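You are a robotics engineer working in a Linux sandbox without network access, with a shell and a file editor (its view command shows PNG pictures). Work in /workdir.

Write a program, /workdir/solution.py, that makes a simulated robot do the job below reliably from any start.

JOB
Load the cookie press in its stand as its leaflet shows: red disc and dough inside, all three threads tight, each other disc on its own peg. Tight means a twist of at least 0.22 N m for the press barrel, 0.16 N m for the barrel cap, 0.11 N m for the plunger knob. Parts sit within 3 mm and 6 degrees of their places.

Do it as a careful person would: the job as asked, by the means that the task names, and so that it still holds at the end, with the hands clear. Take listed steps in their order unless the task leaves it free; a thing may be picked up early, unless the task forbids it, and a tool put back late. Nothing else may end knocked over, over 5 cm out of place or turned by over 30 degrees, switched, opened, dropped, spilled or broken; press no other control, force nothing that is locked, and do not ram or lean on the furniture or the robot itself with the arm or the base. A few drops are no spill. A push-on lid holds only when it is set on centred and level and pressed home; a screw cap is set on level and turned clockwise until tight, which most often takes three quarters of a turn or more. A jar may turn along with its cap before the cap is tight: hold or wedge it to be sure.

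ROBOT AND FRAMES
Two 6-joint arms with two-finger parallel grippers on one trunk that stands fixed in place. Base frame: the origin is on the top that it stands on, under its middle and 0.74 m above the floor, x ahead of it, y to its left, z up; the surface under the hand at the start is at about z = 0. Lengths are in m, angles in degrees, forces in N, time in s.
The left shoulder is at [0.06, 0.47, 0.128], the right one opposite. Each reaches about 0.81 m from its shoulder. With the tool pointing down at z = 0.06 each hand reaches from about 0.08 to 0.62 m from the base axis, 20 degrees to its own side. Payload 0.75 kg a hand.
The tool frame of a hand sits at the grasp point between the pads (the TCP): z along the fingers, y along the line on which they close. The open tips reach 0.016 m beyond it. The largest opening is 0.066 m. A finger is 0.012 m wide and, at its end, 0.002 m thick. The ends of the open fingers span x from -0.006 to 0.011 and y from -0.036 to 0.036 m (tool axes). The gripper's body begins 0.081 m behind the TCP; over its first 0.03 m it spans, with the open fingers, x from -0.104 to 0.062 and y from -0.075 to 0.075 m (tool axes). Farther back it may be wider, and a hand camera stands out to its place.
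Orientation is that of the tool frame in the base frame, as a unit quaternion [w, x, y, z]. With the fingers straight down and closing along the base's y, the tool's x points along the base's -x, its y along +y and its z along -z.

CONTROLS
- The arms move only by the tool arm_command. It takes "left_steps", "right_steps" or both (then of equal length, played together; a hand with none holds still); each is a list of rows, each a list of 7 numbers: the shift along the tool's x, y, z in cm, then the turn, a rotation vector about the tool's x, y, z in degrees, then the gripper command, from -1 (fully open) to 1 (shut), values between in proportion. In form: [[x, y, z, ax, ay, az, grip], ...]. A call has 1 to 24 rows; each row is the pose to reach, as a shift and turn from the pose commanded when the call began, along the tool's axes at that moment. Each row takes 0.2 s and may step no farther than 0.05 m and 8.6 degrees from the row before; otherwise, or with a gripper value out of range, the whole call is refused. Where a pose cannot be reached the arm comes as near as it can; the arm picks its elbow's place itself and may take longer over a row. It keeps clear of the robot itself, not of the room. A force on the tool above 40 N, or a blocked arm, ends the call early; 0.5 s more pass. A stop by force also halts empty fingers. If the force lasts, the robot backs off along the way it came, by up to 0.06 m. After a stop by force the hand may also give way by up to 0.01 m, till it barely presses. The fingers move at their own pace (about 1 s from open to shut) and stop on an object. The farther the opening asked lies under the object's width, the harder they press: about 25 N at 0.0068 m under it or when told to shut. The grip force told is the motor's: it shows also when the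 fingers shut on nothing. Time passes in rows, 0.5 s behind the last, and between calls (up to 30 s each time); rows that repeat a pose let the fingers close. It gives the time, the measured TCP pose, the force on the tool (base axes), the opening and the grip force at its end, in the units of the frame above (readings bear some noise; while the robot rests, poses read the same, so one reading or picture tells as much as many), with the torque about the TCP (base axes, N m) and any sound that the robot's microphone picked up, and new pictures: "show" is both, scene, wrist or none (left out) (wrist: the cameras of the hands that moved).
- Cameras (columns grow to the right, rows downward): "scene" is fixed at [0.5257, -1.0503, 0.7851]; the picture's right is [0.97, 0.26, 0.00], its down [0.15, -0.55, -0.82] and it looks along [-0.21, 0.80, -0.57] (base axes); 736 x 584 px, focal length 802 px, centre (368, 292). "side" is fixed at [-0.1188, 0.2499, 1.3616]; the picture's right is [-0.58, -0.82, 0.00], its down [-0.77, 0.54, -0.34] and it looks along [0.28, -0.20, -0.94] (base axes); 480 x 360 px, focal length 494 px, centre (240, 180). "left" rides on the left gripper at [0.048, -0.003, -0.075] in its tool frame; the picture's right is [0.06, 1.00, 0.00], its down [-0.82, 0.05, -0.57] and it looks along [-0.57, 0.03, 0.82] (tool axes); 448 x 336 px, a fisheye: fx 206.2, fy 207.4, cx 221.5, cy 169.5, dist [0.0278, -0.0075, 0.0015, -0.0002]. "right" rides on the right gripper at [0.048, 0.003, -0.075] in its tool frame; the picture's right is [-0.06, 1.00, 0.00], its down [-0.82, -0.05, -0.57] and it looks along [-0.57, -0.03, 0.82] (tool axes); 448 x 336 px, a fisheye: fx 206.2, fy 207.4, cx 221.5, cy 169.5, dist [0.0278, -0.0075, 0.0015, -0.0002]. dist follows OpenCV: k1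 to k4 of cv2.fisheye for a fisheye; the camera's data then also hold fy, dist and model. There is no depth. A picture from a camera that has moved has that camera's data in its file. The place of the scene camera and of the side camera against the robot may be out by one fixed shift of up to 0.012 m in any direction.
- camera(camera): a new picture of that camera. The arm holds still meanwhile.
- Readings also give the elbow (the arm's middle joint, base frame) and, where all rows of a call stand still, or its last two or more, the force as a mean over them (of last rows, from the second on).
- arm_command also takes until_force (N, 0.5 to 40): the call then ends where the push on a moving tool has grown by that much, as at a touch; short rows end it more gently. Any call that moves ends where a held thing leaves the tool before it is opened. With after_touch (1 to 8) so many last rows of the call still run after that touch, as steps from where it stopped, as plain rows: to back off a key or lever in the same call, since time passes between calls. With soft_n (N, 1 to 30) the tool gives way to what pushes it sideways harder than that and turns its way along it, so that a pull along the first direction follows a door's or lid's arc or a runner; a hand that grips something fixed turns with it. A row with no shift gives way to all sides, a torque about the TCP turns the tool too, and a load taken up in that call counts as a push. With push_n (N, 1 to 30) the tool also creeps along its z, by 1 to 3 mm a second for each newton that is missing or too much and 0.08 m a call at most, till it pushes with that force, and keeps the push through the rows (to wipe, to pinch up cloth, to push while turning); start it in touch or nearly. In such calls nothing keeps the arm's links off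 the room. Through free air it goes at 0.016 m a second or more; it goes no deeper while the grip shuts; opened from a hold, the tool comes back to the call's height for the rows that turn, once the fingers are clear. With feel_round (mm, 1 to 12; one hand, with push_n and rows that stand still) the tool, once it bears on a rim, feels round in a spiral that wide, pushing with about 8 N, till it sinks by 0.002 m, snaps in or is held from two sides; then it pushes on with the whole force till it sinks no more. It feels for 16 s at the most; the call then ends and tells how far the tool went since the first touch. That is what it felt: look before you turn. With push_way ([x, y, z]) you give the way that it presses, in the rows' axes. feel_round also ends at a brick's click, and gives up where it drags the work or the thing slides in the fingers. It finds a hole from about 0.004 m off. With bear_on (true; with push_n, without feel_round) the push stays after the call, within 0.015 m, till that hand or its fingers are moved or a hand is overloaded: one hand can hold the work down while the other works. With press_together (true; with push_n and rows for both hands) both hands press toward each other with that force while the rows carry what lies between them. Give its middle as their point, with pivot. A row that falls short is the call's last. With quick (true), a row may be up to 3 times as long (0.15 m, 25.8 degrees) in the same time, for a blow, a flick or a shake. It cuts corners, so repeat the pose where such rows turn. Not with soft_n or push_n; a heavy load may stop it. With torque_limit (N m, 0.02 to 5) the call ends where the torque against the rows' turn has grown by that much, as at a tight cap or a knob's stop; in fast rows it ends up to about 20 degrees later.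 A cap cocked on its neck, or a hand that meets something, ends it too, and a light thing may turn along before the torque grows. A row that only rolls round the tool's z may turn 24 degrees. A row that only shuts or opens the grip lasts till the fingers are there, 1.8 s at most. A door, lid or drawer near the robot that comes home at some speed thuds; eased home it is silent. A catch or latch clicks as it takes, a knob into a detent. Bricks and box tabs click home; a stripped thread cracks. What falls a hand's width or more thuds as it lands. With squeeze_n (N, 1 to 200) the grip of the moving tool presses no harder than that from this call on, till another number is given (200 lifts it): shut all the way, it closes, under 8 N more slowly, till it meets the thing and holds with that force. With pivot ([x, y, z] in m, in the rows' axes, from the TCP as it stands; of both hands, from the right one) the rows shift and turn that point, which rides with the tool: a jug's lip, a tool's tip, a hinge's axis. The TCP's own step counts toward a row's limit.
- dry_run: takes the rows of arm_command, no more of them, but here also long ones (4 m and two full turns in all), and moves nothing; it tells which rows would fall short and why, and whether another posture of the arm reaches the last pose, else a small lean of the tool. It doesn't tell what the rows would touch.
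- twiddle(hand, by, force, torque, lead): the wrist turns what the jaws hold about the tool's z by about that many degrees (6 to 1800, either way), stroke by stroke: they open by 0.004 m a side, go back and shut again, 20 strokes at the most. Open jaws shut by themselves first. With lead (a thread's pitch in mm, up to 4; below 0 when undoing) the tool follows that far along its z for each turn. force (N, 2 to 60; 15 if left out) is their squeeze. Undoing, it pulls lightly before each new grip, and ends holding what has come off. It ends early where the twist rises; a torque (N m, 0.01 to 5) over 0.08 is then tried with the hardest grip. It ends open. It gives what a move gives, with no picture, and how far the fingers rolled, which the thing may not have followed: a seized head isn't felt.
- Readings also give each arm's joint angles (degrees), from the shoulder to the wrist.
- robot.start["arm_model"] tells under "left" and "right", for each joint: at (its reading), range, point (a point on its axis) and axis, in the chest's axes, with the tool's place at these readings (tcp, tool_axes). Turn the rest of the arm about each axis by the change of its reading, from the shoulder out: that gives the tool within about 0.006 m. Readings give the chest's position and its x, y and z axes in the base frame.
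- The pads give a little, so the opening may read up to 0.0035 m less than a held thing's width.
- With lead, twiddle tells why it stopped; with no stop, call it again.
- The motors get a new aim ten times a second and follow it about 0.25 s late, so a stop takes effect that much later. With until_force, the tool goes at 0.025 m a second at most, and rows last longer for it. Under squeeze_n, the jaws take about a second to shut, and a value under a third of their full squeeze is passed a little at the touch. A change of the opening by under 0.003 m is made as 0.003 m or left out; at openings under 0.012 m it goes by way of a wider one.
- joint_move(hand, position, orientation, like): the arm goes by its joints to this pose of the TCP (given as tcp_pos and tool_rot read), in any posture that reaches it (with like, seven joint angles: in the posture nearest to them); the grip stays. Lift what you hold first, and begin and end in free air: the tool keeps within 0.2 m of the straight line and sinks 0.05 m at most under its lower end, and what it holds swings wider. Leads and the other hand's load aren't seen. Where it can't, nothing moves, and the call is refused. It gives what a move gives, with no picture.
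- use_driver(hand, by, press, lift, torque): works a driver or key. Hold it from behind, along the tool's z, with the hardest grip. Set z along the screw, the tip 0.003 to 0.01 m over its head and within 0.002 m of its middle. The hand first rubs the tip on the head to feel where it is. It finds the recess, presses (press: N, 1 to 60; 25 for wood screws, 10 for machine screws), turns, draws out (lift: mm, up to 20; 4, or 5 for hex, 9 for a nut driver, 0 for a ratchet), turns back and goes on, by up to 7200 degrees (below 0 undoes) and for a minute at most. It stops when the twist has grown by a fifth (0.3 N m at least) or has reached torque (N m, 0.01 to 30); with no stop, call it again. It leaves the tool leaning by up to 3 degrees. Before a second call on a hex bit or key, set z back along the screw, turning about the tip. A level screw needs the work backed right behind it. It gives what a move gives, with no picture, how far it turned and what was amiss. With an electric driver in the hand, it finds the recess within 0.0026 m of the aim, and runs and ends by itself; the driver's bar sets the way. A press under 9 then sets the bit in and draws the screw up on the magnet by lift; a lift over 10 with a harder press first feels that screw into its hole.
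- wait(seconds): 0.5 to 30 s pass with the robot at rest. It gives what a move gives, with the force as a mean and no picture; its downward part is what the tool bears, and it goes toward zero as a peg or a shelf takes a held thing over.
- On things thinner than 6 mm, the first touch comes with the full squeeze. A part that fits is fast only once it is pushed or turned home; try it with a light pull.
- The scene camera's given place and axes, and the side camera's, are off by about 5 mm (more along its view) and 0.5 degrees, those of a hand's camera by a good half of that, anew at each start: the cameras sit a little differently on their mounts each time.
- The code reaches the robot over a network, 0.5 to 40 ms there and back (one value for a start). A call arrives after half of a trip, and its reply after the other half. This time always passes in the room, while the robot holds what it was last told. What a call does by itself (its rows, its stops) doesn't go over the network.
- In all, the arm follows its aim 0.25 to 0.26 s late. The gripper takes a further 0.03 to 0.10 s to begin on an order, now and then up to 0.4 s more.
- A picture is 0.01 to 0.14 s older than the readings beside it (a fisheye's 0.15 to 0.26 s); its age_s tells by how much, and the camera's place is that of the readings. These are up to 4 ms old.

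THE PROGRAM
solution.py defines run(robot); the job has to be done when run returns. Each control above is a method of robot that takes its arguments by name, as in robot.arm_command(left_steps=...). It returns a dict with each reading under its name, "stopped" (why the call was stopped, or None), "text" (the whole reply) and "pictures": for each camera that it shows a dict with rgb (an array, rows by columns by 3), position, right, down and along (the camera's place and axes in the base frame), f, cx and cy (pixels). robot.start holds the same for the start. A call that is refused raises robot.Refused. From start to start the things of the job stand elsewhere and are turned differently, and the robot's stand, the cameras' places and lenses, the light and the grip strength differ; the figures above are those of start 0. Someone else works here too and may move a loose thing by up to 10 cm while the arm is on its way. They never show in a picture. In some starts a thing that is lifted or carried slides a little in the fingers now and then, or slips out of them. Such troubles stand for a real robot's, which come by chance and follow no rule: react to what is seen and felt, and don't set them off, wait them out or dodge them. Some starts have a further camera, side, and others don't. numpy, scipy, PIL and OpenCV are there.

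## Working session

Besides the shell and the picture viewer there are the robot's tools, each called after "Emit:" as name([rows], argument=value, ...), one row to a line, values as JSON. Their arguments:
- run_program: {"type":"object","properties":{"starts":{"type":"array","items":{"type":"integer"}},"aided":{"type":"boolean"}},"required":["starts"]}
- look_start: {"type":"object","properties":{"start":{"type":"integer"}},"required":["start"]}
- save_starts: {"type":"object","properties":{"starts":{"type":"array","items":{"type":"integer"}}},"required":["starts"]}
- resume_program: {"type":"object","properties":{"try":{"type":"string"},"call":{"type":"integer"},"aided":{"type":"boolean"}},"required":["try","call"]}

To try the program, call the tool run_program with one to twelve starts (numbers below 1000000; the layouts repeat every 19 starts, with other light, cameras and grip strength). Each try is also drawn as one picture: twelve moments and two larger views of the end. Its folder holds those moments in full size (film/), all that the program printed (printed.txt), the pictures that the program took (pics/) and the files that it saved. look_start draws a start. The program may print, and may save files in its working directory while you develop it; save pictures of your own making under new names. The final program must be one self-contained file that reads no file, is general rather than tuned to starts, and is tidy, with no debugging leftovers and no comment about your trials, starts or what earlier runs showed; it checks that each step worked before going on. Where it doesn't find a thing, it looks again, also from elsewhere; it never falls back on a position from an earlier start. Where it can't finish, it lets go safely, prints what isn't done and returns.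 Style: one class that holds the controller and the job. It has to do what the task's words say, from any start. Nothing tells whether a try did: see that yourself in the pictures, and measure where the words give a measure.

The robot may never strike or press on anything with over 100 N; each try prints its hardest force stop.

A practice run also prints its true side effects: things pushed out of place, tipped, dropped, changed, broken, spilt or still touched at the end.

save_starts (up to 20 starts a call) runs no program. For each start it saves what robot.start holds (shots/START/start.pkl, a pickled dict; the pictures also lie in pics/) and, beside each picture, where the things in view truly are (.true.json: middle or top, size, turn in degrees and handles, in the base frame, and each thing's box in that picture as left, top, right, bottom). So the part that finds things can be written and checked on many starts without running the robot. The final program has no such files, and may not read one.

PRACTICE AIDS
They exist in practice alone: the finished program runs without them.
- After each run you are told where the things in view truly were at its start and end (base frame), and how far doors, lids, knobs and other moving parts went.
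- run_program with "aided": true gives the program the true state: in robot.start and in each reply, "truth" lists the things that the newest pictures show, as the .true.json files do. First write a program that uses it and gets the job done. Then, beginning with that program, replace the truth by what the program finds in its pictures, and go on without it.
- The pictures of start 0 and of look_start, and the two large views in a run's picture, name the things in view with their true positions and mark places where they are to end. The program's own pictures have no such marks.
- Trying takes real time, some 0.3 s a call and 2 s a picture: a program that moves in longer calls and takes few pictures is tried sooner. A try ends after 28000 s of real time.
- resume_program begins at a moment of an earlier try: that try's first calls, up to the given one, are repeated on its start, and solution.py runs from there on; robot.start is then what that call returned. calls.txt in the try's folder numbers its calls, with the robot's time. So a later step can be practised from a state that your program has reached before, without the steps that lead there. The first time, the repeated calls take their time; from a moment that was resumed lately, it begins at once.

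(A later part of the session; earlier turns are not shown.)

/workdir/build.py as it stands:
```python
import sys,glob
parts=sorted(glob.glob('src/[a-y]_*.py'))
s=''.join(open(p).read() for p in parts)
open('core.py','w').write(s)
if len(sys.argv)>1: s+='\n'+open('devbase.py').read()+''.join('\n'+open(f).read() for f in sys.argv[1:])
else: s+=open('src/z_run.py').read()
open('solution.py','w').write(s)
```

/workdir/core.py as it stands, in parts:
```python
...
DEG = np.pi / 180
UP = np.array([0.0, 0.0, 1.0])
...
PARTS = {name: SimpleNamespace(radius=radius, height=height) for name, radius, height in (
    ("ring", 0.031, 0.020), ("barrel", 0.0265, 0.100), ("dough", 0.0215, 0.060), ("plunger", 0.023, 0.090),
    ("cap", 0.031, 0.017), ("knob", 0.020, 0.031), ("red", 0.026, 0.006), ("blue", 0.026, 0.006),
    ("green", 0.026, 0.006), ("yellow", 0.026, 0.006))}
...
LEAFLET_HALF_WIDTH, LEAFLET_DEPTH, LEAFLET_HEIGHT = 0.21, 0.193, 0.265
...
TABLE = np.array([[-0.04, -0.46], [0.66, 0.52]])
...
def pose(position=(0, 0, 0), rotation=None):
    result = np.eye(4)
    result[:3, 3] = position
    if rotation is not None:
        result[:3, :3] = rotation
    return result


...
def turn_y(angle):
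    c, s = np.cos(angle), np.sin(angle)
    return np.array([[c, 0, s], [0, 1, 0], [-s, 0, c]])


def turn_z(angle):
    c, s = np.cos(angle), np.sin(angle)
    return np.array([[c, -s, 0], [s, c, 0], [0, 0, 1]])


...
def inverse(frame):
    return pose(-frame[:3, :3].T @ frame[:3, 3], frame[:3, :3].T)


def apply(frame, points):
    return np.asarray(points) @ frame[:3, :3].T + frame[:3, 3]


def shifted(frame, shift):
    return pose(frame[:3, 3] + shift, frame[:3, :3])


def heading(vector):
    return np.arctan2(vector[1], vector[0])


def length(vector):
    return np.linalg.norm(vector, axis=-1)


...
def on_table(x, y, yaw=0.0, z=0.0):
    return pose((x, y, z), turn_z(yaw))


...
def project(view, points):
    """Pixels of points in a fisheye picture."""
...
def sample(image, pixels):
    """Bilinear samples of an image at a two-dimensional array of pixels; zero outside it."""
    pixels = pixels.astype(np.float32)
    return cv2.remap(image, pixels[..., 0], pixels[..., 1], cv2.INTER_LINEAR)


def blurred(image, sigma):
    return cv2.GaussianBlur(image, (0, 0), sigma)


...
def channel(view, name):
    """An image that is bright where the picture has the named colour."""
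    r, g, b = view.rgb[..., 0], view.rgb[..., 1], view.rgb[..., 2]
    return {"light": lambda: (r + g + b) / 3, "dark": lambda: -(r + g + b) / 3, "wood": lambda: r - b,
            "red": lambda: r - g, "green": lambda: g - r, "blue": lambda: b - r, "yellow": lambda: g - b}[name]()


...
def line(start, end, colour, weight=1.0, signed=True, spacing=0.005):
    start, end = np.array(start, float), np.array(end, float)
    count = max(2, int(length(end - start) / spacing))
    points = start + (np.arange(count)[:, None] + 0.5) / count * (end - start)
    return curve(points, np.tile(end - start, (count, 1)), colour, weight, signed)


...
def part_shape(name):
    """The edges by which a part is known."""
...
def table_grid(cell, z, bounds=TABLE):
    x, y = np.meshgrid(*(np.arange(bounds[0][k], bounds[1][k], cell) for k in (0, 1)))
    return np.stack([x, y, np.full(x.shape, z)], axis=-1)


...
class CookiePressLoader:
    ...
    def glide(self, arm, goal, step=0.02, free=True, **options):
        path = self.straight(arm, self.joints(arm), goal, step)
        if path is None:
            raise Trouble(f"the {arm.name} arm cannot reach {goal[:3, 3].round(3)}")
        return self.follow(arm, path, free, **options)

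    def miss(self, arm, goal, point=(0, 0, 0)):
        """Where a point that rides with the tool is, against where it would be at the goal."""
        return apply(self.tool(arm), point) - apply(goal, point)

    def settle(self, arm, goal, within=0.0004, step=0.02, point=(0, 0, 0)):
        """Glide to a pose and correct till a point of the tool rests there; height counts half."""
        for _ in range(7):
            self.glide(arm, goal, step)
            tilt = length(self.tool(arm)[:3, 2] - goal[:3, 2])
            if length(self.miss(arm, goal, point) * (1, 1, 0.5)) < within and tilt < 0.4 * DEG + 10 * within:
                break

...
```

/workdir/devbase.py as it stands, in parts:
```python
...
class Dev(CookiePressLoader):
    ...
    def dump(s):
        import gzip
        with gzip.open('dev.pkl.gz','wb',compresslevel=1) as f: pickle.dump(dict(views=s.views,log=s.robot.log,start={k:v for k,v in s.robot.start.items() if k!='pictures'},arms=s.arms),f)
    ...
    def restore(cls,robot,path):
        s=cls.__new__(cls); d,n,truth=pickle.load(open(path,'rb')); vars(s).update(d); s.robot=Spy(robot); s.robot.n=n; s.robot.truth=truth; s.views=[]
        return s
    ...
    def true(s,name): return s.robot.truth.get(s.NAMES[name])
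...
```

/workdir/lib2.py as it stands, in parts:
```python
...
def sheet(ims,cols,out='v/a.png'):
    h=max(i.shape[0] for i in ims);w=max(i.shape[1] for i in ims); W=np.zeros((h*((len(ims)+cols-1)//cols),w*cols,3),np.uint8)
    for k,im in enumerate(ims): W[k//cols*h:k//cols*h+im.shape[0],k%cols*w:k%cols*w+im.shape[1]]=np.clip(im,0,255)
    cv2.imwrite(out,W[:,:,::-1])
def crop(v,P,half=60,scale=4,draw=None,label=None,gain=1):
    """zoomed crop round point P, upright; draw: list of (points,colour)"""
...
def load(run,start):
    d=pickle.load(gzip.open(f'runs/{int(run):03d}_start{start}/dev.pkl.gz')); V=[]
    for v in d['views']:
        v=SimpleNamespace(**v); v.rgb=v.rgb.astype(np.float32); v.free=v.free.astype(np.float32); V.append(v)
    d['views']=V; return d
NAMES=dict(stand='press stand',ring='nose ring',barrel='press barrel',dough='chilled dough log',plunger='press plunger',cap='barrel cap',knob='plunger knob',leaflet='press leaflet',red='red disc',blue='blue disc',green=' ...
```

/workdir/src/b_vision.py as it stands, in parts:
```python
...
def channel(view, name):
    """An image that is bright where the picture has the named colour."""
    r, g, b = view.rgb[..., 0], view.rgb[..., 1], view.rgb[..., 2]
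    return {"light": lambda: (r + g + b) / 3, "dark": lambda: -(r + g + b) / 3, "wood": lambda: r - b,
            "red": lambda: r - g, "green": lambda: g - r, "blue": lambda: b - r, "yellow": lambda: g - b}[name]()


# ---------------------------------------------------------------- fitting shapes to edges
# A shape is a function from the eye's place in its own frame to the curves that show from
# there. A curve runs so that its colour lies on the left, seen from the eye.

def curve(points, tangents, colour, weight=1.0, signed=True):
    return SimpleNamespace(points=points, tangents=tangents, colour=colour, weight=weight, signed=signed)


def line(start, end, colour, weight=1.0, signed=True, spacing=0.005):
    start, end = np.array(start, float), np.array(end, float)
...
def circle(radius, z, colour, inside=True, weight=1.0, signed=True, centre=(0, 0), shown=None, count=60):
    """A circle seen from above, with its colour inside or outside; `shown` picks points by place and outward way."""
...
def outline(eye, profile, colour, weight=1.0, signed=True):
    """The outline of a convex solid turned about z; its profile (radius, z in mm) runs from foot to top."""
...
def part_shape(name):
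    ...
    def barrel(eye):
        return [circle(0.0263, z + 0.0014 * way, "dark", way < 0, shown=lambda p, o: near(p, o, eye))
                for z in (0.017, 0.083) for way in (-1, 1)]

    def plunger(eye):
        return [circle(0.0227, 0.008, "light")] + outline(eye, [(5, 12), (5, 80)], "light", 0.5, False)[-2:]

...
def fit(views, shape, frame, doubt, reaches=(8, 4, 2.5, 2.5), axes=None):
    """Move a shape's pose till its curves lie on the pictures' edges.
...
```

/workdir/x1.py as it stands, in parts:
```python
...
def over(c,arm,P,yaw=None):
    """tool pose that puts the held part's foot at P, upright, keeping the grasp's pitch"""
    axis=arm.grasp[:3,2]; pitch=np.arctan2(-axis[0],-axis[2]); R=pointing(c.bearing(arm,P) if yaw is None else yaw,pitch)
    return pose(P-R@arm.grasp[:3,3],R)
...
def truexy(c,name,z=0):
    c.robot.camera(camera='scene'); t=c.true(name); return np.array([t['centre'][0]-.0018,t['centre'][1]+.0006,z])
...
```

View /workdir/v/a.png

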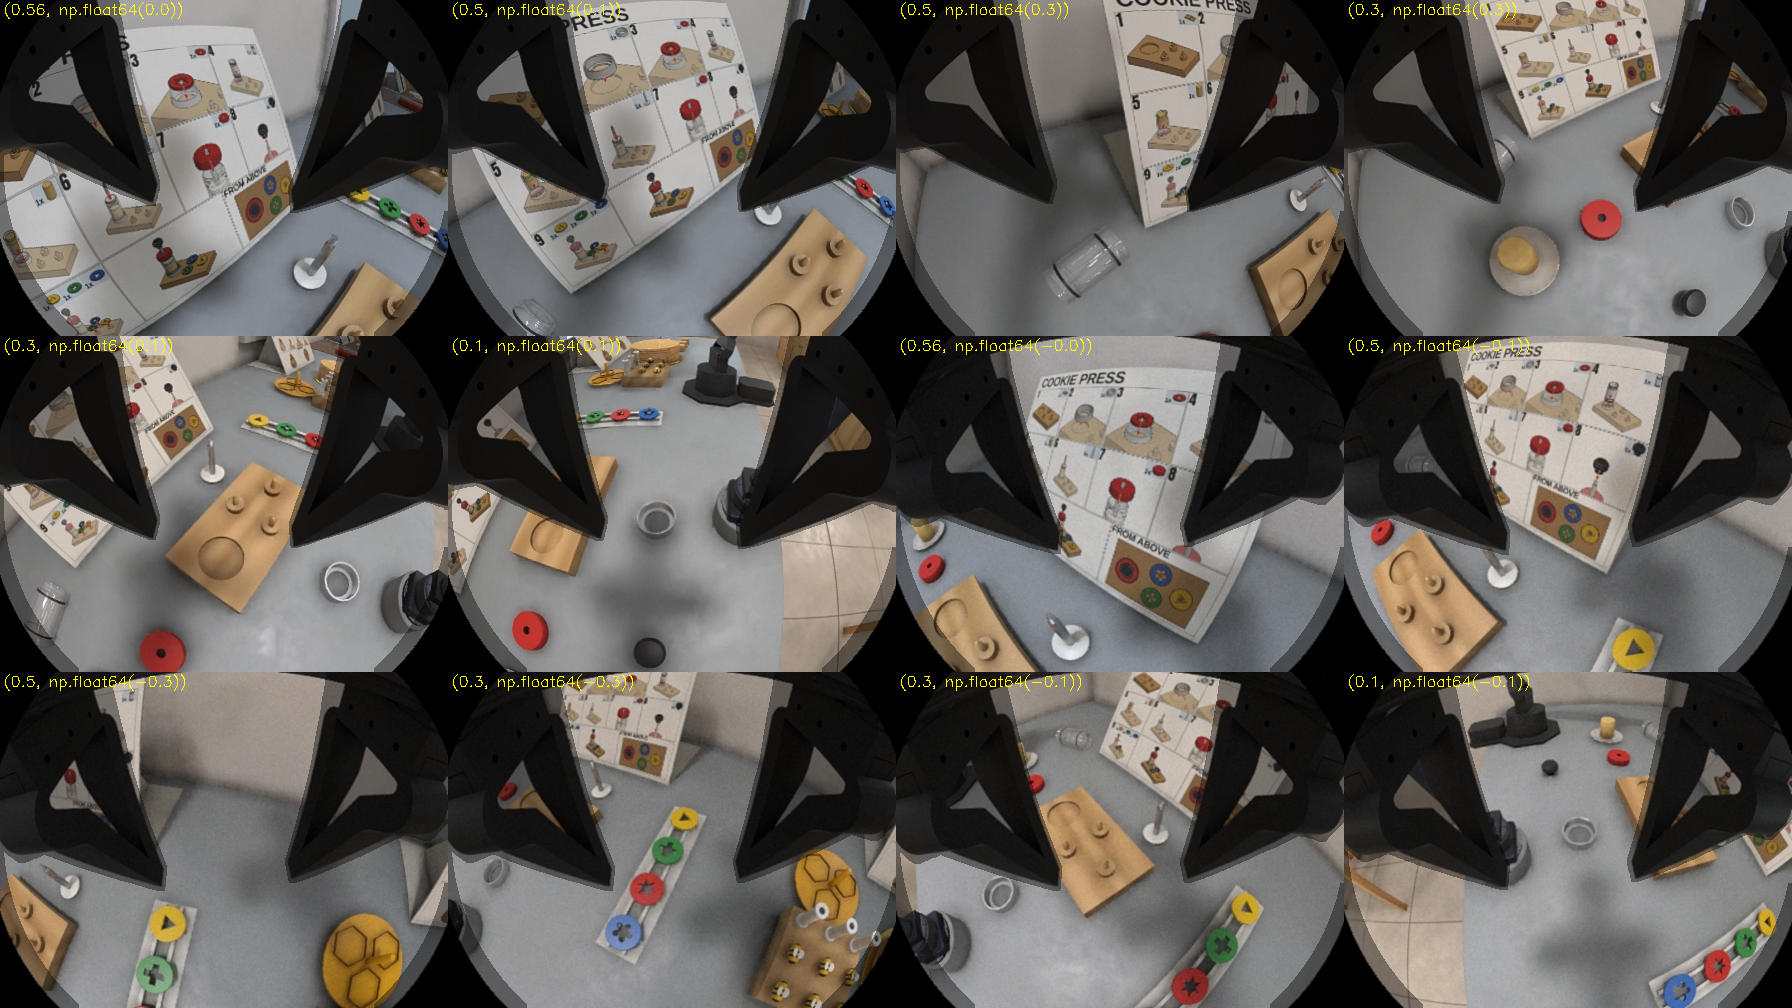

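```bash
cd /workdir && cat > src/b_vision2.py <<'EOF'


def leaflet_shape(eye):
    foot = np.array([[0, LEAFLET_HALF_WIDTH, 0], [0, -LEAFLET_HALF_WIDTH, 0]])
    rise = 0.2 * np.array([LEAFLET_DEPTH, 0, LEAFLET_HEIGHT])
    return [line(foot[0], foot[1], "light", spacing=0.02), line(foot[0] + rise, foot[0], "light", spacing=0.012),
            line(foot[1], foot[1] + rise, "light", spacing=0.012)]


def likely_poses(views, shape, rest, yaws=(0,), bounds=TABLE, cell=0.002, count=4):
    """Where on the table the pictures agree best with a shape that rests in the pose `rest`, best first."""
    curves = shape(apply(inverse(rest), UP))
    marks = [(each.colour, point, np.cross(UP, rest[:3, :3] @ tangent)) for each in curves
             for point, tangent in zip(apply(rest, each.points), each.tangents)]
    marks = [mark for mark in marks if length(mark[2]) > 0.6 * max(length(mark[2]), 1e-9)]
    marks = marks[::1 + len(marks) // 36]
    border = int(max(length(point[:2]) for _, point, _ in marks) / cell) + 3
    padded = bounds + border * cell * np.array([[-1], [1]])
    grid = table_grid(cell, 0, padded)[border:-border, border:-border]
    rows, columns = grid.shape[:2]
    scores, weights = np.zeros((len(yaws), rows, columns), np.float32), np.full((rows, columns), 0.05, np.float32)

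    def window(image, shift):
        column, row = np.round(shift[:2] / cell).astype(int) + border
        return image[row:row + rows, column:column + columns]

    for view in views:
        planes = {}
        for colour, z in {(colour, round(point[2], 3)) for colour, point, _ in marks}:
            pixels = project(view, table_grid(cell, z, padded))
            image = sample(blurred(channel(view, colour), 0.6), pixels)
            planes[colour, z] = [cv2.Sobel(image, -1, *order, scale=1 / 8) * (sample(view.free, pixels) > 0.99)
                                 for order in ((1, 0), (0, 1))]
        weight = sample(view.free, project(view, grid + rest[2, 3] * UP)) * (0.3 / length(grid - view.pose[:3, 3])) ** 4
        weights += weight
        for score, yaw in zip(scores, yaws):
            total = np.zeros((rows, columns), np.float32)
            for colour, point, inward in marks:
                way = turn_z(yaw) @ inward / length(inward)
                along_x, along_y = (window(image, turn_z(yaw) @ point) for image in planes[colour, round(point[2], 3)])
                across = cv2.addWeighted(along_x, way[0], along_y, way[1], 0)
                along = cv2.addWeighted(along_x, way[1], along_y, -way[0], 0)
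                total += np.clip((across - np.abs(along)) / 4, 0, 1)
            score += weight * cv2.dilate(total, np.ones((3, 3))) / len(marks)
    scores /= weights
    poses = []
    for _ in range(count):
        turned, row, column = np.unravel_index(scores.argmax(), scores.shape)
        poses.append((scores.max(), on_table(*grid[row, column, :2], yaws[turned]) @ rest))
        scores[:, length(grid - grid[row, column]) < 0.02] = 0
    return poses
EOF
python3 build.py x1.py e4.py; cat > t16.py <<'EOF'
from lib2 import *
import time
REST=dict(barrel=pose((-.05,0,.0265),turn_y(np.pi/2)),dough=on_table(0,0,z=.004),**{c:on_table(0,0,z=.013) for c in('red','blue','green','yellow')})
for st in sys.argv[1:]:
    A=load(42,st)['views']; V=[v for v in A if hasattr(v,'tag')]; T=A[-1].truth; off=V[0].stand[:2,3]-T['press stand']['centre'][:2]
    for n in ['leaflet']+list(PARTS):
        t0=time.time()
        if n=='leaflet':
            P=likely_poses(V,leaflet_shape,pose(),np.arange(-10,11,2)*DEG,np.array([[.35,-.2],[.65,.2]]),.004); tr=np.array(T[NAMES[n]]['centre'][:2])-(.0965,0); c=lambda F:F[:2,3]
        else:
            P=likely_poses(V,part_shape(n),REST.get(n,pose()),np.arange(0,180,7.5)*DEG if n=='barrel' else (0,)); tr=T[NAMES[n]]['centre'][:2]; c=lambda F:apply(F,(0,0,PARTS[n].height/2))[:2]
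        print(st,n,f'{time.time()-t0:.1f}s',' '.join(f'{s:.2f}:{length(c(F)-tr-off)*1000:.0f}' for s,F in P))
EOF
python3 t16.py 4 1
```

```text
4 leaflet 0.5s 0.57:5 0.57:131 0.53:39 0.52:75
4 ring 0.5s 0.74:2 0.43:322 0.42:354 0.38:268
4 barrel 5.4s 0.59:2 0.53:64 0.50:267 0.46:356
4 dough 0.5s 0.89:9 0.58:533 0.52:542 0.48:473
4 plunger 0.7s 0.71:3 0.51:436 0.47:295 0.40:387
4 cap 0.8s 0.96:508 0.93:1 0.74:512 0.46:131
4 knob 0.5s 0.93:2 0.67:306 0.57:268 0.55:534
4 red 0.6s 0.98:6 0.97:148 0.91:504 0.73:634
4 blue 0.6s 0.95:3 0.58:146 0.32:401 0.31:380
4 green 0.5s 0.98:1 0.92:148 0.30:241 0.28:249
4 yellow 0.6s 0.98:78 0.98:4 0.88:631 0.43:190
1 leaflet 0.6s 0.71:4 0.58:23 0.57:17 0.57:79
1 ring 0.6s 0.77:5 0.47:429 0.38:458 0.37:502
1 barrel 5.7s 0.56:504 0.55:483 0.54:1 0.53:493
1 dough 0.5s 0.82:590 0.74:4 0.58:632 0.56:562
1 plunger 0.7s 0.75:2 0.50:378 0.46:382 0.44:390
1 cap 0.8s 0.85:4 0.81:405 0.71:468 0.37:392
1 knob 0.5s 0.89:2 0.67:469 0.65:89 0.65:186
1 red 0.5s 0.96:10 0.92:142 0.77:405 0.51:570
1 blue 0.5s 0.94:7 0.59:143 0.32:356 0.29:386
1 green 0.5s 0.93:153 0.83:5 0.31:235 0.24:222
1 yellow 0.6s 0.96:5 0.83:77 0.67:623 0.45:160
```

```bash
cd /workdir && python3 - <<'EOF'
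s=open('src/b_vision.py').read()
a=s.index('    return {"light": lambda'); b=s.index('# ---------------------------------------------------------------- fitting shapes')
s=s[:a]+'''    return {"light": lambda: (r + g + b) / 3, "dark": lambda: -(r + g + b) / 3, "wood": lambda: r - b,
            "red": lambda: r - 1.5 * g + 0.5 * b, "green": lambda: g - np.maximum(r, b), "blue": lambda: b - r,
            "yellow": lambda: np.minimum(r, g) - b}[name]()


def hide(view, points):
    """The same view with the outline of some points masked."""
    hull = cv2.convexHull(project(view, points).round().astype(np.int32))
    cover = cv2.dilate(cv2.fillConvexPoly(np.zeros_like(view.free), hull, 1), np.ones((5, 5)))
    return SimpleNamespace(**{**vars(view), "free": view.free * (1 - cover)})


'''+s[b:]
s=s.replace('outline(eye, [(5, 12), (5, 80)]','outline(eye, [(5.8, 12), (5.8, 80)]')
open('src/b_vision.py','w').write(s)
s=open('src/b_vision2.py').read()
s=s.replace('''    marks = [mark for mark in marks if length(mark[2]) > 0.6 * max(length(mark[2]), 1e-9)]
''','''    marks = [mark for mark in marks if length(mark[2]) > 1e-6]
''')
open('src/b_vision2.py','w').write(s)
EOF
python3 build.py x1.py e4.py; cat > t16.py <<'EOF'
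from lib2 import *
import time
REST=dict(barrel=pose((-.05,0,.0265),turn_y(np.pi/2)),dough=on_table(0,0,z=.004),**{c:on_table(0,0,z=.013) for c in('red','blue','green','yellow')})
def hide_leaflet(v,F):
    u,w=np.meshgrid(np.linspace(-1,1,9),np.linspace(0,1,7)); P=apply(F,np.c_[w.ravel()*LEAFLET_DEPTH,u.ravel()*LEAFLET_HALF_WIDTH,w.ravel()*LEAFLET_HEIGHT])
    return hide(v,P)
for st in sys.argv[1:]:
    A=load(42,st)['views']; V=[v for v in A if hasattr(v,'tag')]; T=A[-1].truth; off=V[0].stand[:2,3]-T['press stand']['centre'][:2]
    for n in ['leaflet']+list(PARTS):
        t0=time.time()
        if n=='leaflet':
            P=likely_poses(V,leaflet_shape,pose(),np.arange(-10,11,2)*DEG,np.array([[.35,-.2],[.65,.2]]),.004); tr=np.array(T[NAMES[n]]['centre'][:2])-(.0965,0); c=lambda F:F[:2,3]
            R=[fit(V,leaflet_shape,F,[.01,.02,1e-4,1e-4,1e-4,.05]) for s,F in P]; print(st,n,' '.join(f'{s:.2f}/{r.share:.2f}:{((r.pose[:2,3]-tr-off)*1000).round()}' for (s,F),r in zip(P,R)))
            F=max(R,key=lambda r:r.support).pose; V=[hide_leaflet(v,F) for v in V]; continue
        P=likely_poses(V,part_shape(n),REST.get(n,pose()),np.arange(0,180,7.5)*DEG if n=='barrel' else (0,),count=3); tr=T[NAMES[n]]['centre'][:2]; c=lambda F:apply(F,(0,0,PARTS[n].height/2))[:2]
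        out=[]
        for s,F in P:
            mid=apply(F,(0,0,PARTS[n].height/2)); rim=mid+circle(.03,0,None,count=12).points
            W=sorted([v for v in V if sample(v.free,project(v,rim)[None]).mean()>.8],key=lambda v:length(v.pose[:3,3]-mid))[:2]
            R=[fit([v],part_shape(n),F,[.005,.005,1e-4,1e-4,1e-4,.1 if n=='barrel' else 1e-4],(4,2.5,2.5)) for v in W]
            out.append(f'{s:.2f}/'+','.join(f'{r.share:.2f}' for r in R)+f':{length(c(R[0].pose if R else F)-tr-off)*1000:.0f}')
        print(st,n,'   '.join(out))
EOF
python3 t16.py 1 2 3 4 5 6 | sort -k2,2 -s
```

```text
1 barrel 0.56/0.50,0.16:501   0.55/0.50,0.08:479   0.53/0.51,0.26:489
2 barrel 0.59/0.61,0.68:4   0.48/0.35,0.22:496   0.48/0.31,0.16:506
3 barrel 0.57/0.54,0.50:4   0.51/0.49,0.34:339   0.43/:25
4 barrel 0.59/0.56,0.51:3   0.50/0.45,0.50:268   0.46/0.33,0.25:356
5 barrel 0.54/0.40,0.36:284   0.45/0.19,0.34:232   0.45/0.66,0.71:2
6 barrel 0.58/0.59,0.60:560   0.55/0.50,0.51:5   0.51/0.47,0.49:10
1 blue 0.94/1.00,1.00:7   0.59/0.77,0.69:142   0.27/0.07,0.12:167
2 blue 0.91/1.00,1.00:1   0.70/0.73,0.72:149   0.30/0.30,0.38:422
3 blue 0.88/1.00,1.00:3   0.58/0.83,0.70:145   0.27/0.27,0.00:555
4 blue 0.95/1.00,1.00:1   0.58/0.44,0.64:147   0.30/0.13,0.31:318
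5 blue 0.94/1.00,1.00:2   0.63/0.89,0.72:146   0.37/0.28,0.33:269
6 blue 0.86/1.00,1.00:3   0.77/0.78,0.91:149   0.31/0.19,0.27:408
1 cap 0.85/1.00,1.00:2   0.82/0.29,0.39:405   0.30/0.17,0.14:435
2 cap 0.98/0.94,0.85:3   0.85/0.27,0.41:451   0.33/0.17,0.27:463
3 cap 0.94/0.31,0.32:623   0.86/0.93,0.90:3   0.40/0.69,0.90:4
4 cap 0.96/0.33,0.31:506   0.93/0.99,0.86:1   0.30/0.22,0.25:502
5 cap 0.98/0.95,0.87:2   0.92/0.24,0.41:255   0.28/0.12,0.21:204
6 cap 0.97/0.85,0.99:2   0.94/0.32,0.29:420   0.29/0.09,0.13:384
1 dough 0.82/0.64,0.46:584   0.74/1.00,1.00:4   0.58/1.00,0.27:635
2 dough 0.70/0.93,1.00:7   0.48/0.54,0.41:573   0.45/0.58,0.15:600
3 dough 0.87/1.00,1.00:3   0.68/0.35,0.23:129   0.57/0.68,0.38:574
4 dough 0.89/1.00,1.00:1   0.44/0.61,0.30:620   0.40/0.64,0.31:621
5 dough 0.88/1.00,1.00:2   0.57/0.64,0.34:605   0.51/0.86,0.27:631
6 dough 0.68/1.00,0.86:2   0.60/0.59,0.09:476   0.54/0.59,0.36:497
1 green 0.83/1.00,1.00:7   0.24/0.24,0.39:132   0.24/0.24,0.41:103
2 green 0.95/1.00,1.00:1   0.30/0.32,0.89:3   0.27/0.28,0.37:423
3 green 0.82/1.00,1.00:3   0.31/0.28,0.00:576   0.29/0.27,0.27:99
4 green 0.98/1.00,1.00:0   0.26/0.22,0.24:95   0.26/0.25,0.21:126
5 green 0.89/1.00,1.00:2   0.33/0.35,0.28:197   0.31/0.28,0.28:179
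6 green 0.97/1.00,1.00:2   0.33/0.25,0.27:96   0.28/0.21,0.28:339
1 knob 0.81/0.87,0.79:5   0.67/0.74,0.30:466   0.65/0.72,0.39:185
2 knob 0.89/0.96,0.96:7   0.63/0.42,0.25:314   0.54/0.49,0.49:589
3 knob 0.82/0.77,0.79:3   0.69/0.36,0.40:98   0.58/0.35,0.32:152
4 knob 0.93/1.00,0.98:1   0.67/0.23,0.37:307   0.57/0.33,0.34:269
5 knob 0.80/0.85,0.89:2   0.75/0.43,0.38:167   0.63/0.62,0.41:183
6 knob 0.85/1.00,0.96:2   0.73/0.70,0.66:187   0.64/0.56,0.36:208
1 leaflet 0.71/0.72:[ 2. -1.] 0.58/0.71:[ 2. -5.] 0.57/0.69:[2. 5.] 0.57/0.59:[  1. -77.]
2 leaflet 0.65/0.79:[1. 6.] 0.59/0.62:[ -1. 144.] 0.55/0.65:[-0. 90.] 0.54/0.68:[ 1. 42.]
3 leaflet 0.67/0.75:[ 3. -1.] 0.56/0.52:[  4. 145.] 0.54/0.65:[ 3. 36.] 0.54/0.62:[ 3. 80.]
4 leaflet 0.57/0.82:[ 2. -6.] 0.57/0.65:[ -7. 134.] 0.53/0.64:[-1. 44.] 0.52/0.67:[-3. 79.]
5 leaflet 0.59/0.62:[ 3. -3.] 0.56/0.48:[  1. 136.] 0.55/0.54:[ 2. 79.] 0.54/0.50:[ 2. 48.]
6 leaflet 0.60/0.80:[2. 2.] 0.55/0.22:[109.  41.] 0.50/0.26:[109.   0.] 0.50/0.21:[111.  25.]
1 plunger 0.70/0.91,0.92:6   0.46/0.36,0.18:364   0.44/0.34,0.33:389
2 plunger 0.58/0.92:9   0.46/0.40,0.48:429   0.41/0.43,0.44:744
3 plunger 0.67/0.88,0.95:2   0.50/0.32,0.45:262   0.42/0.42,0.29:221
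4 plunger 0.67/0.90,0.96:1   0.50/0.35,0.38:431   0.47/0.37,0.44:293
5 plunger 0.51/0.47,0.37:689   0.49/0.88,0.88:3   0.37/0.29,0.34:536
6 plunger 0.68/0.96,0.94:1   0.50/0.45,0.54:242   0.48/0.43,0.30:243
1 red 0.96/1.00,0.86:6   0.77/0.42,0.62:406   0.36/0.32,0.55:412
2 red 0.92/0.32,0.37:448   0.90/1.00,0.98:2   0.31/0.40,0.33:445
3 red 0.95/1.00,1.00:4   0.83/0.40,0.83:613   0.43/1.00,0.98:4
4 red 0.98/1.00,1.00:0   0.91/0.37,0.40:499   0.35/0.96,1.00:1
5 red 0.97/1.00,1.00:2   0.95/0.40,0.51:240   0.35/0.33,0.48:251
6 red 0.97/1.00,1.00:1   0.92/0.33,0.35:416   0.33/0.16,0.46:413
1 ring 0.77/0.76,0.85:3   0.47/0.50,0.39:429   0.38/0.40,0.34:460
2 ring 0.62/0.87,0.78:2   0.44/0.53,0.38:314   0.42/0.38,0.49:351
3 ring 0.69/0.91,0.76:2   0.45/0.47,0.40:309   0.43/0.53,0.38:281
4 ring 0.74/0.83,0.94:1   0.43/0.38,0.52:322   0.42/0.37,0.44:359
5 ring 0.75/0.93,0.79:2   0.45/0.46,0.32:603   0.42/0.33,0.41:354
6 ring 0.67/0.77,0.58:2   0.46/0.51,0.48:436   0.42/0.37,0.36:342
1 yellow 0.96/1.00,1.00:8   0.67/0.75,0.36:623   0.45/0.28,0.35:336
2 yellow 0.98/1.00,1.00:4   0.70/0.61,0.37:583   0.44/0.30,0.32:211
3 yellow 0.97/1.00,1.00:5   0.86/0.65,0.49:606   0.43/0.21,1.00:1
4 yellow 0.98/1.00,1.00:0   0.88/0.65,0.48:633   0.43/0.33,0.24:195
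5 yellow 0.93/1.00,0.93:3   0.87/0.72,0.55:618   0.43/0.39,0.32:333
6 yellow 0.95/1.00,1.00:1   0.54/0.33,0.40:493   0.43/0.30,0.31:280
```

```bash
cd /workdir && cat > t17.py <<'EOF'
from lib2 import *
ims=[]
for st in range(1,7):
    A=load(42,st)['views']; V=[v for v in A if hasattr(v,'tag')]; T=A[-1].truth; off=V[0].stand[:2,3]-T['press stand']['centre'][:2]
    t=T['press barrel']; mid=np.array(t['centre'])+[*off,0]; rim=mid+circle(.04,0,None,count=12).points
    W=sorted([v for v in V if sample(v.free,project(v,rim)[None]).mean()>.8],key=lambda v:length(v.pose[:3,3]-mid))[:2]
    ims+=[crop(v,mid,55,3.4,label=st,gain=1.2) for v in W]
sheet(ims,4)
EOF
python3 t17.py
```

```text
(no output)
```

View /workdir/v/a.png

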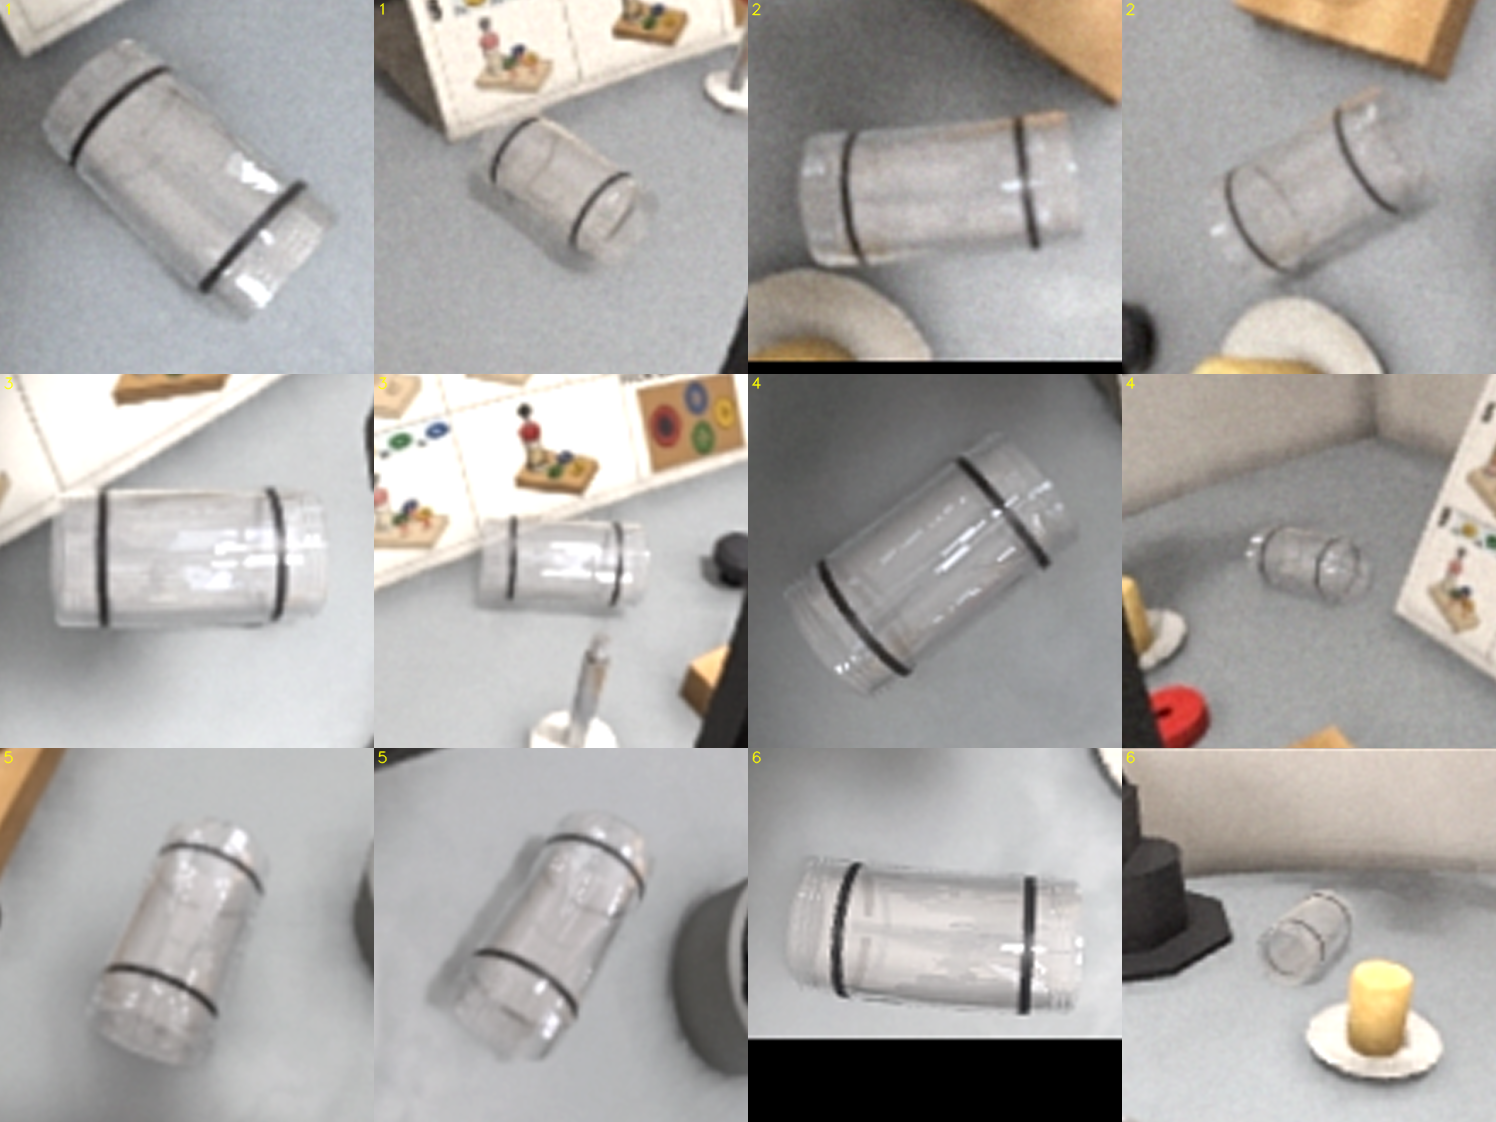

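```bash
cd /workdir && cat > t17.py <<'EOF'
from lib2 import *
for st in range(1,7):
    A=load(42,st)['views']; T=A[-1].truth; off=A[-1].stand[:2,3]-T['press stand']['centre'][:2]
    t=T['press barrel']; mid=np.array(t['centre'])+[*off,0]; rim=mid+circle(.05,0,None,count=12).points
    W=sorted([v for v in A[11:] if hasattr(v,'tag') and sample(v.free,project(v,rim)[None]).mean()>.8],key=lambda v:length(v.pose[:3,3]-mid))[:1]
    F=on_table(*mid[:2],t['yaw']*DEG)@pose((-.05,0,.0265),turn_y(np.pi/2))
    for v in W:
        G=fit([v],part_shape('barrel'),F,[.005,.005,1e-4,1e-4,1e-4,.1],(8,4,2.5,2.5)).pose; eye=apply(inverse(G),v.pose[:3,3]); a=heading(eye)+np.linspace(-.6,.6,15); out=[]
        for z0 in (.017,.083):
            z=z0+np.linspace(-.006,.006,49); P=np.stack(np.broadcast_arrays(.0263*np.cos(a)[:,None],.0263*np.sin(a)[:,None],z[None]),-1)
            p=sample(channel(v,'light'),project(v,apply(G,P))).mean(0); d=np.maximum((p[:4].mean()+p[-4:].mean())/2-p,0); h=d>d.max()/2
            out.append(f'{z[h].mean()*1000:.1f} w {h.sum()*.25:.1f} depth {d.max():.0f}')
        print(st,length(eye).round(2),out,((apply(G,(0,0,.05))-mid)*1000).round(1))
EOF
python3 t17.py
```

```text
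1 0.26 ['17.5 w 3.8 depth 105', '81.4 w 3.5 depth 91'] [ 3.1 -4.3  0.5]
2 0.28 ['17.8 w 3.8 depth 86', '81.6 w 3.5 depth 84'] [-3.2 -1.3  0.4]
3 0.28 ['17.5 w 3.8 depth 118', '81.5 w 3.8 depth 99'] [ 4.9 -4.3  0.5]
4 0.27 ['17.9 w 3.5 depth 79', '81.6 w 3.5 depth 81'] [1.1 2.4 0.5]
5 0.3 ['17.8 w 3.8 depth 91', '81.2 w 4.2 depth 74'] [1.4 1.5 0.5]
6 0.69 ['20.1 w 6.0 depth 16', '80.4 w 7.0 depth 18'] [-0.5  1.5  0.5]
```

```bash
cd /workdir && sed -i 's/circle(0.0263, z + 0.0014 \* way/circle(0.0265, z + 0.0017 * way/; s/for z in (0.017, 0.083) for way/for z in (0.018, 0.082) for way/; s/"blue": lambda: b - r/"blue": lambda: b - g/' src/b_vision.py
for r in 016 019 024 028 029 030; do echo == $r; sed -n '/^def run/,$p' runs/${r}_start0/solution.py | cut -c1-260 | grep -v 'except\|c.dump\|try:'; done
```

```text
== 016
def run(robot):
    c=Dev.restore(robot,'/workdir/runs/015_start0/ck_ring.pkl'); L,R=c.arms
    def cmp(tag):
        c.robot.camera(camera='scene'); t=c.true('ring'); print('   ',tag,'true',(np.array(t['centre'])*1000-[0,0,10]),'believed',(c.tool(R)@R.grasp)[:3,3]*1000,'tilt',t['tilt'],'stand',c.true('stand')['centre'])
        g=over(c,R,well(c,STAND_TOP)); c.travel(R,c.solve(R,shifted(g,.03*UP))); cmp('hover'); inhand(c,R)
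        c.settle(R,shifted(g,.003*UP),.0006); cmp('low'); c.look(R); c.views[-1]['tag']='low'
        c.glide(R,shifted(g,-.007*UP),step=.003,free=False); c.say(R); cmp('in'); c.look(R); c.views[-1]['tag']='in'
        release(c,R); c.tell('ring','stand'); c.look(R); c.views[-1]['tag']='after'; c.checkpoint('seated')
== 019
def run(robot):
    c=Dev.restore(robot,'/workdir/runs/016_start0/ck_seated.pkl'); L,R=c.arms
        P=see_ring(c,R)
        pick(c,R,'red',.007,gap=.062); cmp(c,R)
        g=over(c,R,P+.02*UP); c.travel(R,c.solve(R,shifted(g,.02*UP))); inhand(c,R)
        c.settle(R,shifted(g,.003*UP),.0006); c.glide(R,shifted(g,-.003*UP),step=.003,free=False); c.say(R); print(c.miss(R,g)*1000); cmp(c,R)
        release(c,R,gap=.058); c.tell('red','ring',cam='right'); c.look(R); c.checkpoint('red')
        c.park(R)
        F=c.true_frame('barrel'); mid=apply(F,(0,0,.05)); yaw=heading(F[:,2])
        c.set_fingers(L,OPENING)
        def tool(F):
            R_=pointing(heading(F[:,2]),-30*DEG); return pose(apply(F,(0,0,.04))-R_@np.array([.004,0,.011]),R_)
        print(c.clearance(L,[c.solve(L,shifted(tool(F),z*UP)) for z in (0,.03,.06)],ignore=['barrel']) if c.solve(L,shifted(tool(F),.06*UP)) is not None else 'unreachable')
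== 024
def run(robot):
    c=Dev.restore(robot,'/workdir/runs/019_start0/ck_red.pkl'); L,R=c.arms
        c.park(R)
        F=c.true_frame('barrel'); P=c.places['ring'][:3,3].copy()
        G=grasp_frame(.065,-75*DEG); a=c.stance(L,F,G,.06,['barrel'],spins=(0,np.pi)); b=c.stance(L,on_table(*P[:2],0,.031),G,.04,['ring','red','barrel'])
        c.set_fingers(L,OPENING)
        mid=apply(F,(0,0,.05))
        for yaw in (90,-90,60):
            for d in (.11,.13,.15):
                q=c.viewpoint(L,mid,pointing(heading(F[:,2])+yaw*DEG,-15*DEG),d)
                if q is not None: c.travel(L,q); c.look(L); c.views[-1]['tag']='side'; break
        c.travel(L,c.solve(L,shifted(a.tool,.06*UP))); v=c.look(L); c.views[-1]['tag']='barrel'
        r=fit([v],part_shape('barrel'),F,[.005,.005,.0002,1e-4,1e-4,.05]); print('seen',(r.pose[:3,3]-F[:3,3])*1000,r.share); F=r.pose
        g=F@on_table(0,0,a.spin)@inverse(G); c.settle(L,shifted(g,.035*UP),.001); c.settle(L,g,.001,step=.01); c.set_fingers(L,0); c.say(L,'shut')
        L.held='barrel'; L.grasp=G; c.glide(L,shifted(g,.06*UP)); cmp(c,L)
        c.travel(L,c.solve(L,shifted(b.tool,.04*UP))); cmp(c,L); c.look(L)
        F0=b.tool@G; x=b.tool[:3,2]*(1,1,0); x/=length(x)
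        ease(c,L,pose(P+.02*UP,F0[:3,:3]),.0265,x,.013); c.tell('barrel'); c.checkpoint('in')
        release(c,L,.06); c.tell('barrel'); c.park(L)
        g=topgrasp(c,R,'barrel',.08,-150); c.checkpoint('top')
        for k in range(10): roll(c,R,30); twist(c,R,['barrel','ring'])
== 028
def run(robot):
    c=Dev.restore(robot,'/workdir/runs/027_start0/ck_hold.pkl'); L,R=c.arms
        N=['barrel','ring']; W=truexy(c,'barrel'); g=c.tool(R)
        c.glide(R,about(W,-7*DEG)@g,free=False); both(c,'tight',N); c.glide(R,about(W,-3*DEG)@g,free=False)
        c.set_fingers(R,OPENING); c.set_fingers(L,OPENING); both(c,'open',N)
        h=c.tool(L); back=-h[:3,2]*(1,1,0); back/=length(back)
        c.glide(L,shifted(h,.05*back+.01*UP)); c.glide(R,shifted(g,.05*UP)); c.park(R); both(c,'clear',N)
        pick(c,L,'dough',.052,pitch=25*DEG,squeeze=4,gap=.06)
        W=truexy(c,'barrel'); g=over(c,L,W+.131*UP); c.travel(L,c.solve(L,shifted(g,.025*UP))); c.look(L); c.settle(L,shifted(g,.004*UP),point=L.grasp[:3,3]); cmp(c,L); c.look(L); c.checkpoint('dough')
        lower(c,L,g,.004,-.04,6); cmp(c,L); c.look(L)
        release(c,L,gap=.056); c.tell('dough','barrel'); c.places.pop('dough')
        pick(c,L,'plunger',.068,pitch=25*DEG,gap=.04)
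        W=truexy(c,'barrel'); g=over(c,L,W+.131*UP); c.travel(L,c.solve(L,shifted(g,.025*UP))); c.look(L); c.settle(L,shifted(g,.004*UP),point=L.grasp[:3,3]); cmp(c,L); c.look(L); c.checkpoint('plunger')
        lower(c,L,g,.004,-.012,4); cmp(c,L); c.look(L)
== 029
def runin(c,arm,name,h,strokes,press,N,gap=OPENING):
    P=truexy(c,name); t=c.true(name); z=t['foot_top_z'][0]; g=axis_tool(P+(z+h)*UP,c.bearing(arm,P),0,np.array([.001,0,.01]),-145*DEG)
    c.set_fingers(arm,gap); c.travel(arm,c.solve(arm,shifted(g,.06*UP))); c.look(arm)
    for k in range(strokes):
        g[2,3]=c.true(name)['foot_top_z'][0]+h+.01
        c.settle(arm,g,.0008,step=.01); c.set_fingers(arm,0); twist(c,arm,N,'shut')
        c.glide(arm,shifted(g,-press*UP),free=False); twist(c,arm,N,'press')
        for j in range(6): roll(c,arm,48); twist(c,arm,N)
        c.set_fingers(arm,gap); c.glide(arm,shifted(g@on_table(0,0,288*DEG),.02*UP),free=False); roll(c,arm,-288); twist(c,arm,N,'open')
    return g

def run(robot):
    c=Dev.restore(robot,'/workdir/runs/028_start0/ck_plunger.pkl'); L,R=c.arms; c.robot.n=430; resync(c)
        W=truexy(c,'barrel'); g=over(c,L,W+.131*UP)
        c.glide(L,shifted(g,-.039*UP),step=.008,free=False); c.say(L); release(c,L,gap=.04); c.tell('plunger','dough'); c.places['plunger']=c.true_frame('plunger'); c.look(L)
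        pick(c,L,'cap',.009,pitch=25*DEG)
        P=truexy(c,'plunger'); g=over(c,L,P+.181*UP); c.places.pop('plunger'); c.travel(L,c.solve(L,shifted(g,.025*UP))); c.look(L); c.settle(L,shifted(g,-.005*UP),point=L.grasp[:3,3]); cmp(c,L); c.look(L); c.checkpoint('cap')
        W=truexy(c,'barrel'); g=over(c,L,W+.131*UP); c.settle(L,shifted(g,.008*UP),.001,step=.008); cmp(c,L); c.look(L); c.tell('plunger','cap')
        c.checkpoint('cap2')
        ease(c,L,c.tool(L)@L.grasp@pose((0,0,-.008)),.027,turn_z(c.bearing(L,W))[:,0],.012,tilt=0*DEG,back=0,over=0); c.look(L); c.tell('plunger','cap','barrel')
        release(c,L,up=.08); c.tell('plunger','cap'); c.park(L); c.checkpoint('capon')
        c.places['plunger']=c.true_frame('plunger')
        runin(c,R,'cap',.009,2,.005,['cap','barrel','plunger'])
== 030
def runin(c,arm,name,h,strokes,press,N,gap=OPENING):
    P=truexy(c,name); t=c.true(name); z=t['foot_top_z'][0]; g=axis_tool(P+(z+h)*UP,c.bearing(arm,P),0,np.array([.001,0,.01]),-145*DEG)
    c.set_fingers(arm,gap); c.travel(arm,c.solve(arm,shifted(g,.06*UP))); c.look(arm)
    for k in range(strokes):
        g[2,3]=c.true(name)['foot_top_z'][0]+h+.01
        c.settle(arm,g,.0008,step=.01); c.set_fingers(arm,0); twist(c,arm,N,'shut')
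        c.glide(arm,shifted(g,-press*UP),free=False); twist(c,arm,N,'press')
        for j in range(6): roll(c,arm,48); twist(c,arm,N)
        c.set_fingers(arm,gap); c.glide(arm,shifted(g@on_table(0,0,288*DEG),.02*UP),free=False); roll(c,arm,-288); twist(c,arm,N,'open')
    return g
def holdat(c,arm,P,dyaw,lean,gap=OPENING,pad=PAD):
    yaw=c.bearing(arm,P)+dyaw*DEG; h=axis_tool(P,yaw,lean*DEG,pad); back=-turn_z(yaw)[:,0]
    c.set_fingers(arm,gap)
    c.travel(arm,c.solve(arm,shifted(h,.07*back+.02*UP))); c.look(arm); c.settle(arm,shifted(h,.04*back),.001); c.settle(arm,h,.0008,step=.008); c.say(arm,'at'); c.look(arm)
    c.set_fingers(arm,0); c.say(arm,'shut'); return h,back

def run(robot):
    c=Dev.restore(robot,'/workdir/runs/029_start0/ck_capon.pkl'); L,R=c.arms; c.robot.n=547; resync(c)
        N=['cap','barrel']; W=truexy(c,'barrel'); c.places['cap']=pose(W+.119*UP); c.places['plunger']=pose(W+.091*UP); c.places.pop('plunger')
        g=axis_tool(W+.127*UP,c.bearing(R,W),0,np.array([.001,0,.01]))
        c.glide(R,shifted(c.tool(R),.04*UP)); c.swing(R,c.solve(R,shifted(g,.07*UP))); c.glide(R,shifted(g,.025*UP))
        h,back=holdat(c,L,W+.085*UP,-15,78)
        c.settle(R,g,.0008,step=.01); c.set_fingers(R,0); both(c,'held',N)
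        for k in range(1,7): roll(c,R,2); both(c,f'{2*k}',N)
        roll(c,R,-4); c.set_fingers(R,OPENING); c.glide(R,shifted(g,.08*UP)); c.set_fingers(L,OPENING); c.glide(L,shifted(h,.07*back+.02*UP)); c.park(R); both(c,'clear',N)
        c.places['plunger']=pose(W+.091*UP)
        pick(c,L,'knob',.021,pitch=25*DEG,gap=.056)
        P=truexy(c,'plunger'); g=over(c,L,P+.181*UP); c.travel(L,c.solve(L,shifted(g,.025*UP))); c.look(L); c.settle(L,shifted(g,.004*UP),point=L.grasp[:3,3]); cmp(c,L); c.look(L); c.checkpoint('knob')
        c.glide(L,shifted(g,-.009*UP),step=.004,free=False); c.say(L); c.look(L); c.tell('knob','plunger')
        release(c,L,gap=.056); c.look(L); c.tell('knob','plunger'); c.checkpoint('knobon')
```

```bash
cd /workdir && cat > e4.py <<'EOF'
def run(robot):
    import os
    t=robot.start['t']; which='knob' if t>640 else 'cap' if t>460 else 'plunger'; print(t,which)
    c=Dev.restore(robot,{'knob':'/workdir/runs/030_start0/ck_knob.pkl','cap':'/workdir/runs/029_start0/ck_cap.pkl','plunger':'/workdir/runs/028_start0/ck_plunger.pkl'}[which]); L,R=c.arms
    try:
        base='barrel' if which=='plunger' else 'plunger'; top,depth={'knob':(.181,.008),'cap':(.171,.014),'plunger':(.131,.010)}[which]
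        for d,a in ((0,0),(1,0),(1,120),(1.5,240),(1.5,60),(2,180),(2,300),(2.5,90),(3,0),(3,210)):
            P=truexy(c,base); g=over(c,L,P+top*UP+d/1000*turn_z(a*DEG)[:,0]); c.settle(L,shifted(g,.004*UP),point=L.grasp[:3,3])
            c.robot.camera(camera='scene'); k,p=c.true(which),c.true(base); o=(np.array(k['centre'])-p['centre'])[:2]*1000; z0=k['foot_top_z'][0]
            c.glide(L,shifted(g,-depth*UP),step=.003,free=False); c.robot.camera(camera='scene'); k,p=c.true(which),c.true(base)
            print(d,a,'before',o,z0,'after',(np.array(k['centre'])-p['centre'])[:2]*1000,k['foot_top_z'][0],'tilt',k['tilt'],p['tilt'],p['foot_top_z'][0],'miss',c.miss(L,shifted(g,-depth*UP))*1000,c.reply['left_wrist_force'])
            c.glide(L,shifted(g,.007*UP),free=False)
    except Exception: traceback.print_exc(file=sys.stdout,chain=False)
    c.dump()
EOF
python3 build.py x1.py e4.py; grep -h checkpoint runs/02[89]_*/printed.txt runs/030*/printed.txt
```

```text
== checkpoint dough call 387 t=398.8
== checkpoint plunger call 423 t=431.6
== checkpoint cap call 469 t=473.0
== checkpoint cap2 call 479 t=479.5
== checkpoint capon call 491 t=493.2
== checkpoint knob call 631 t=643.9
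== checkpoint knobon call 640 t=650.3
```

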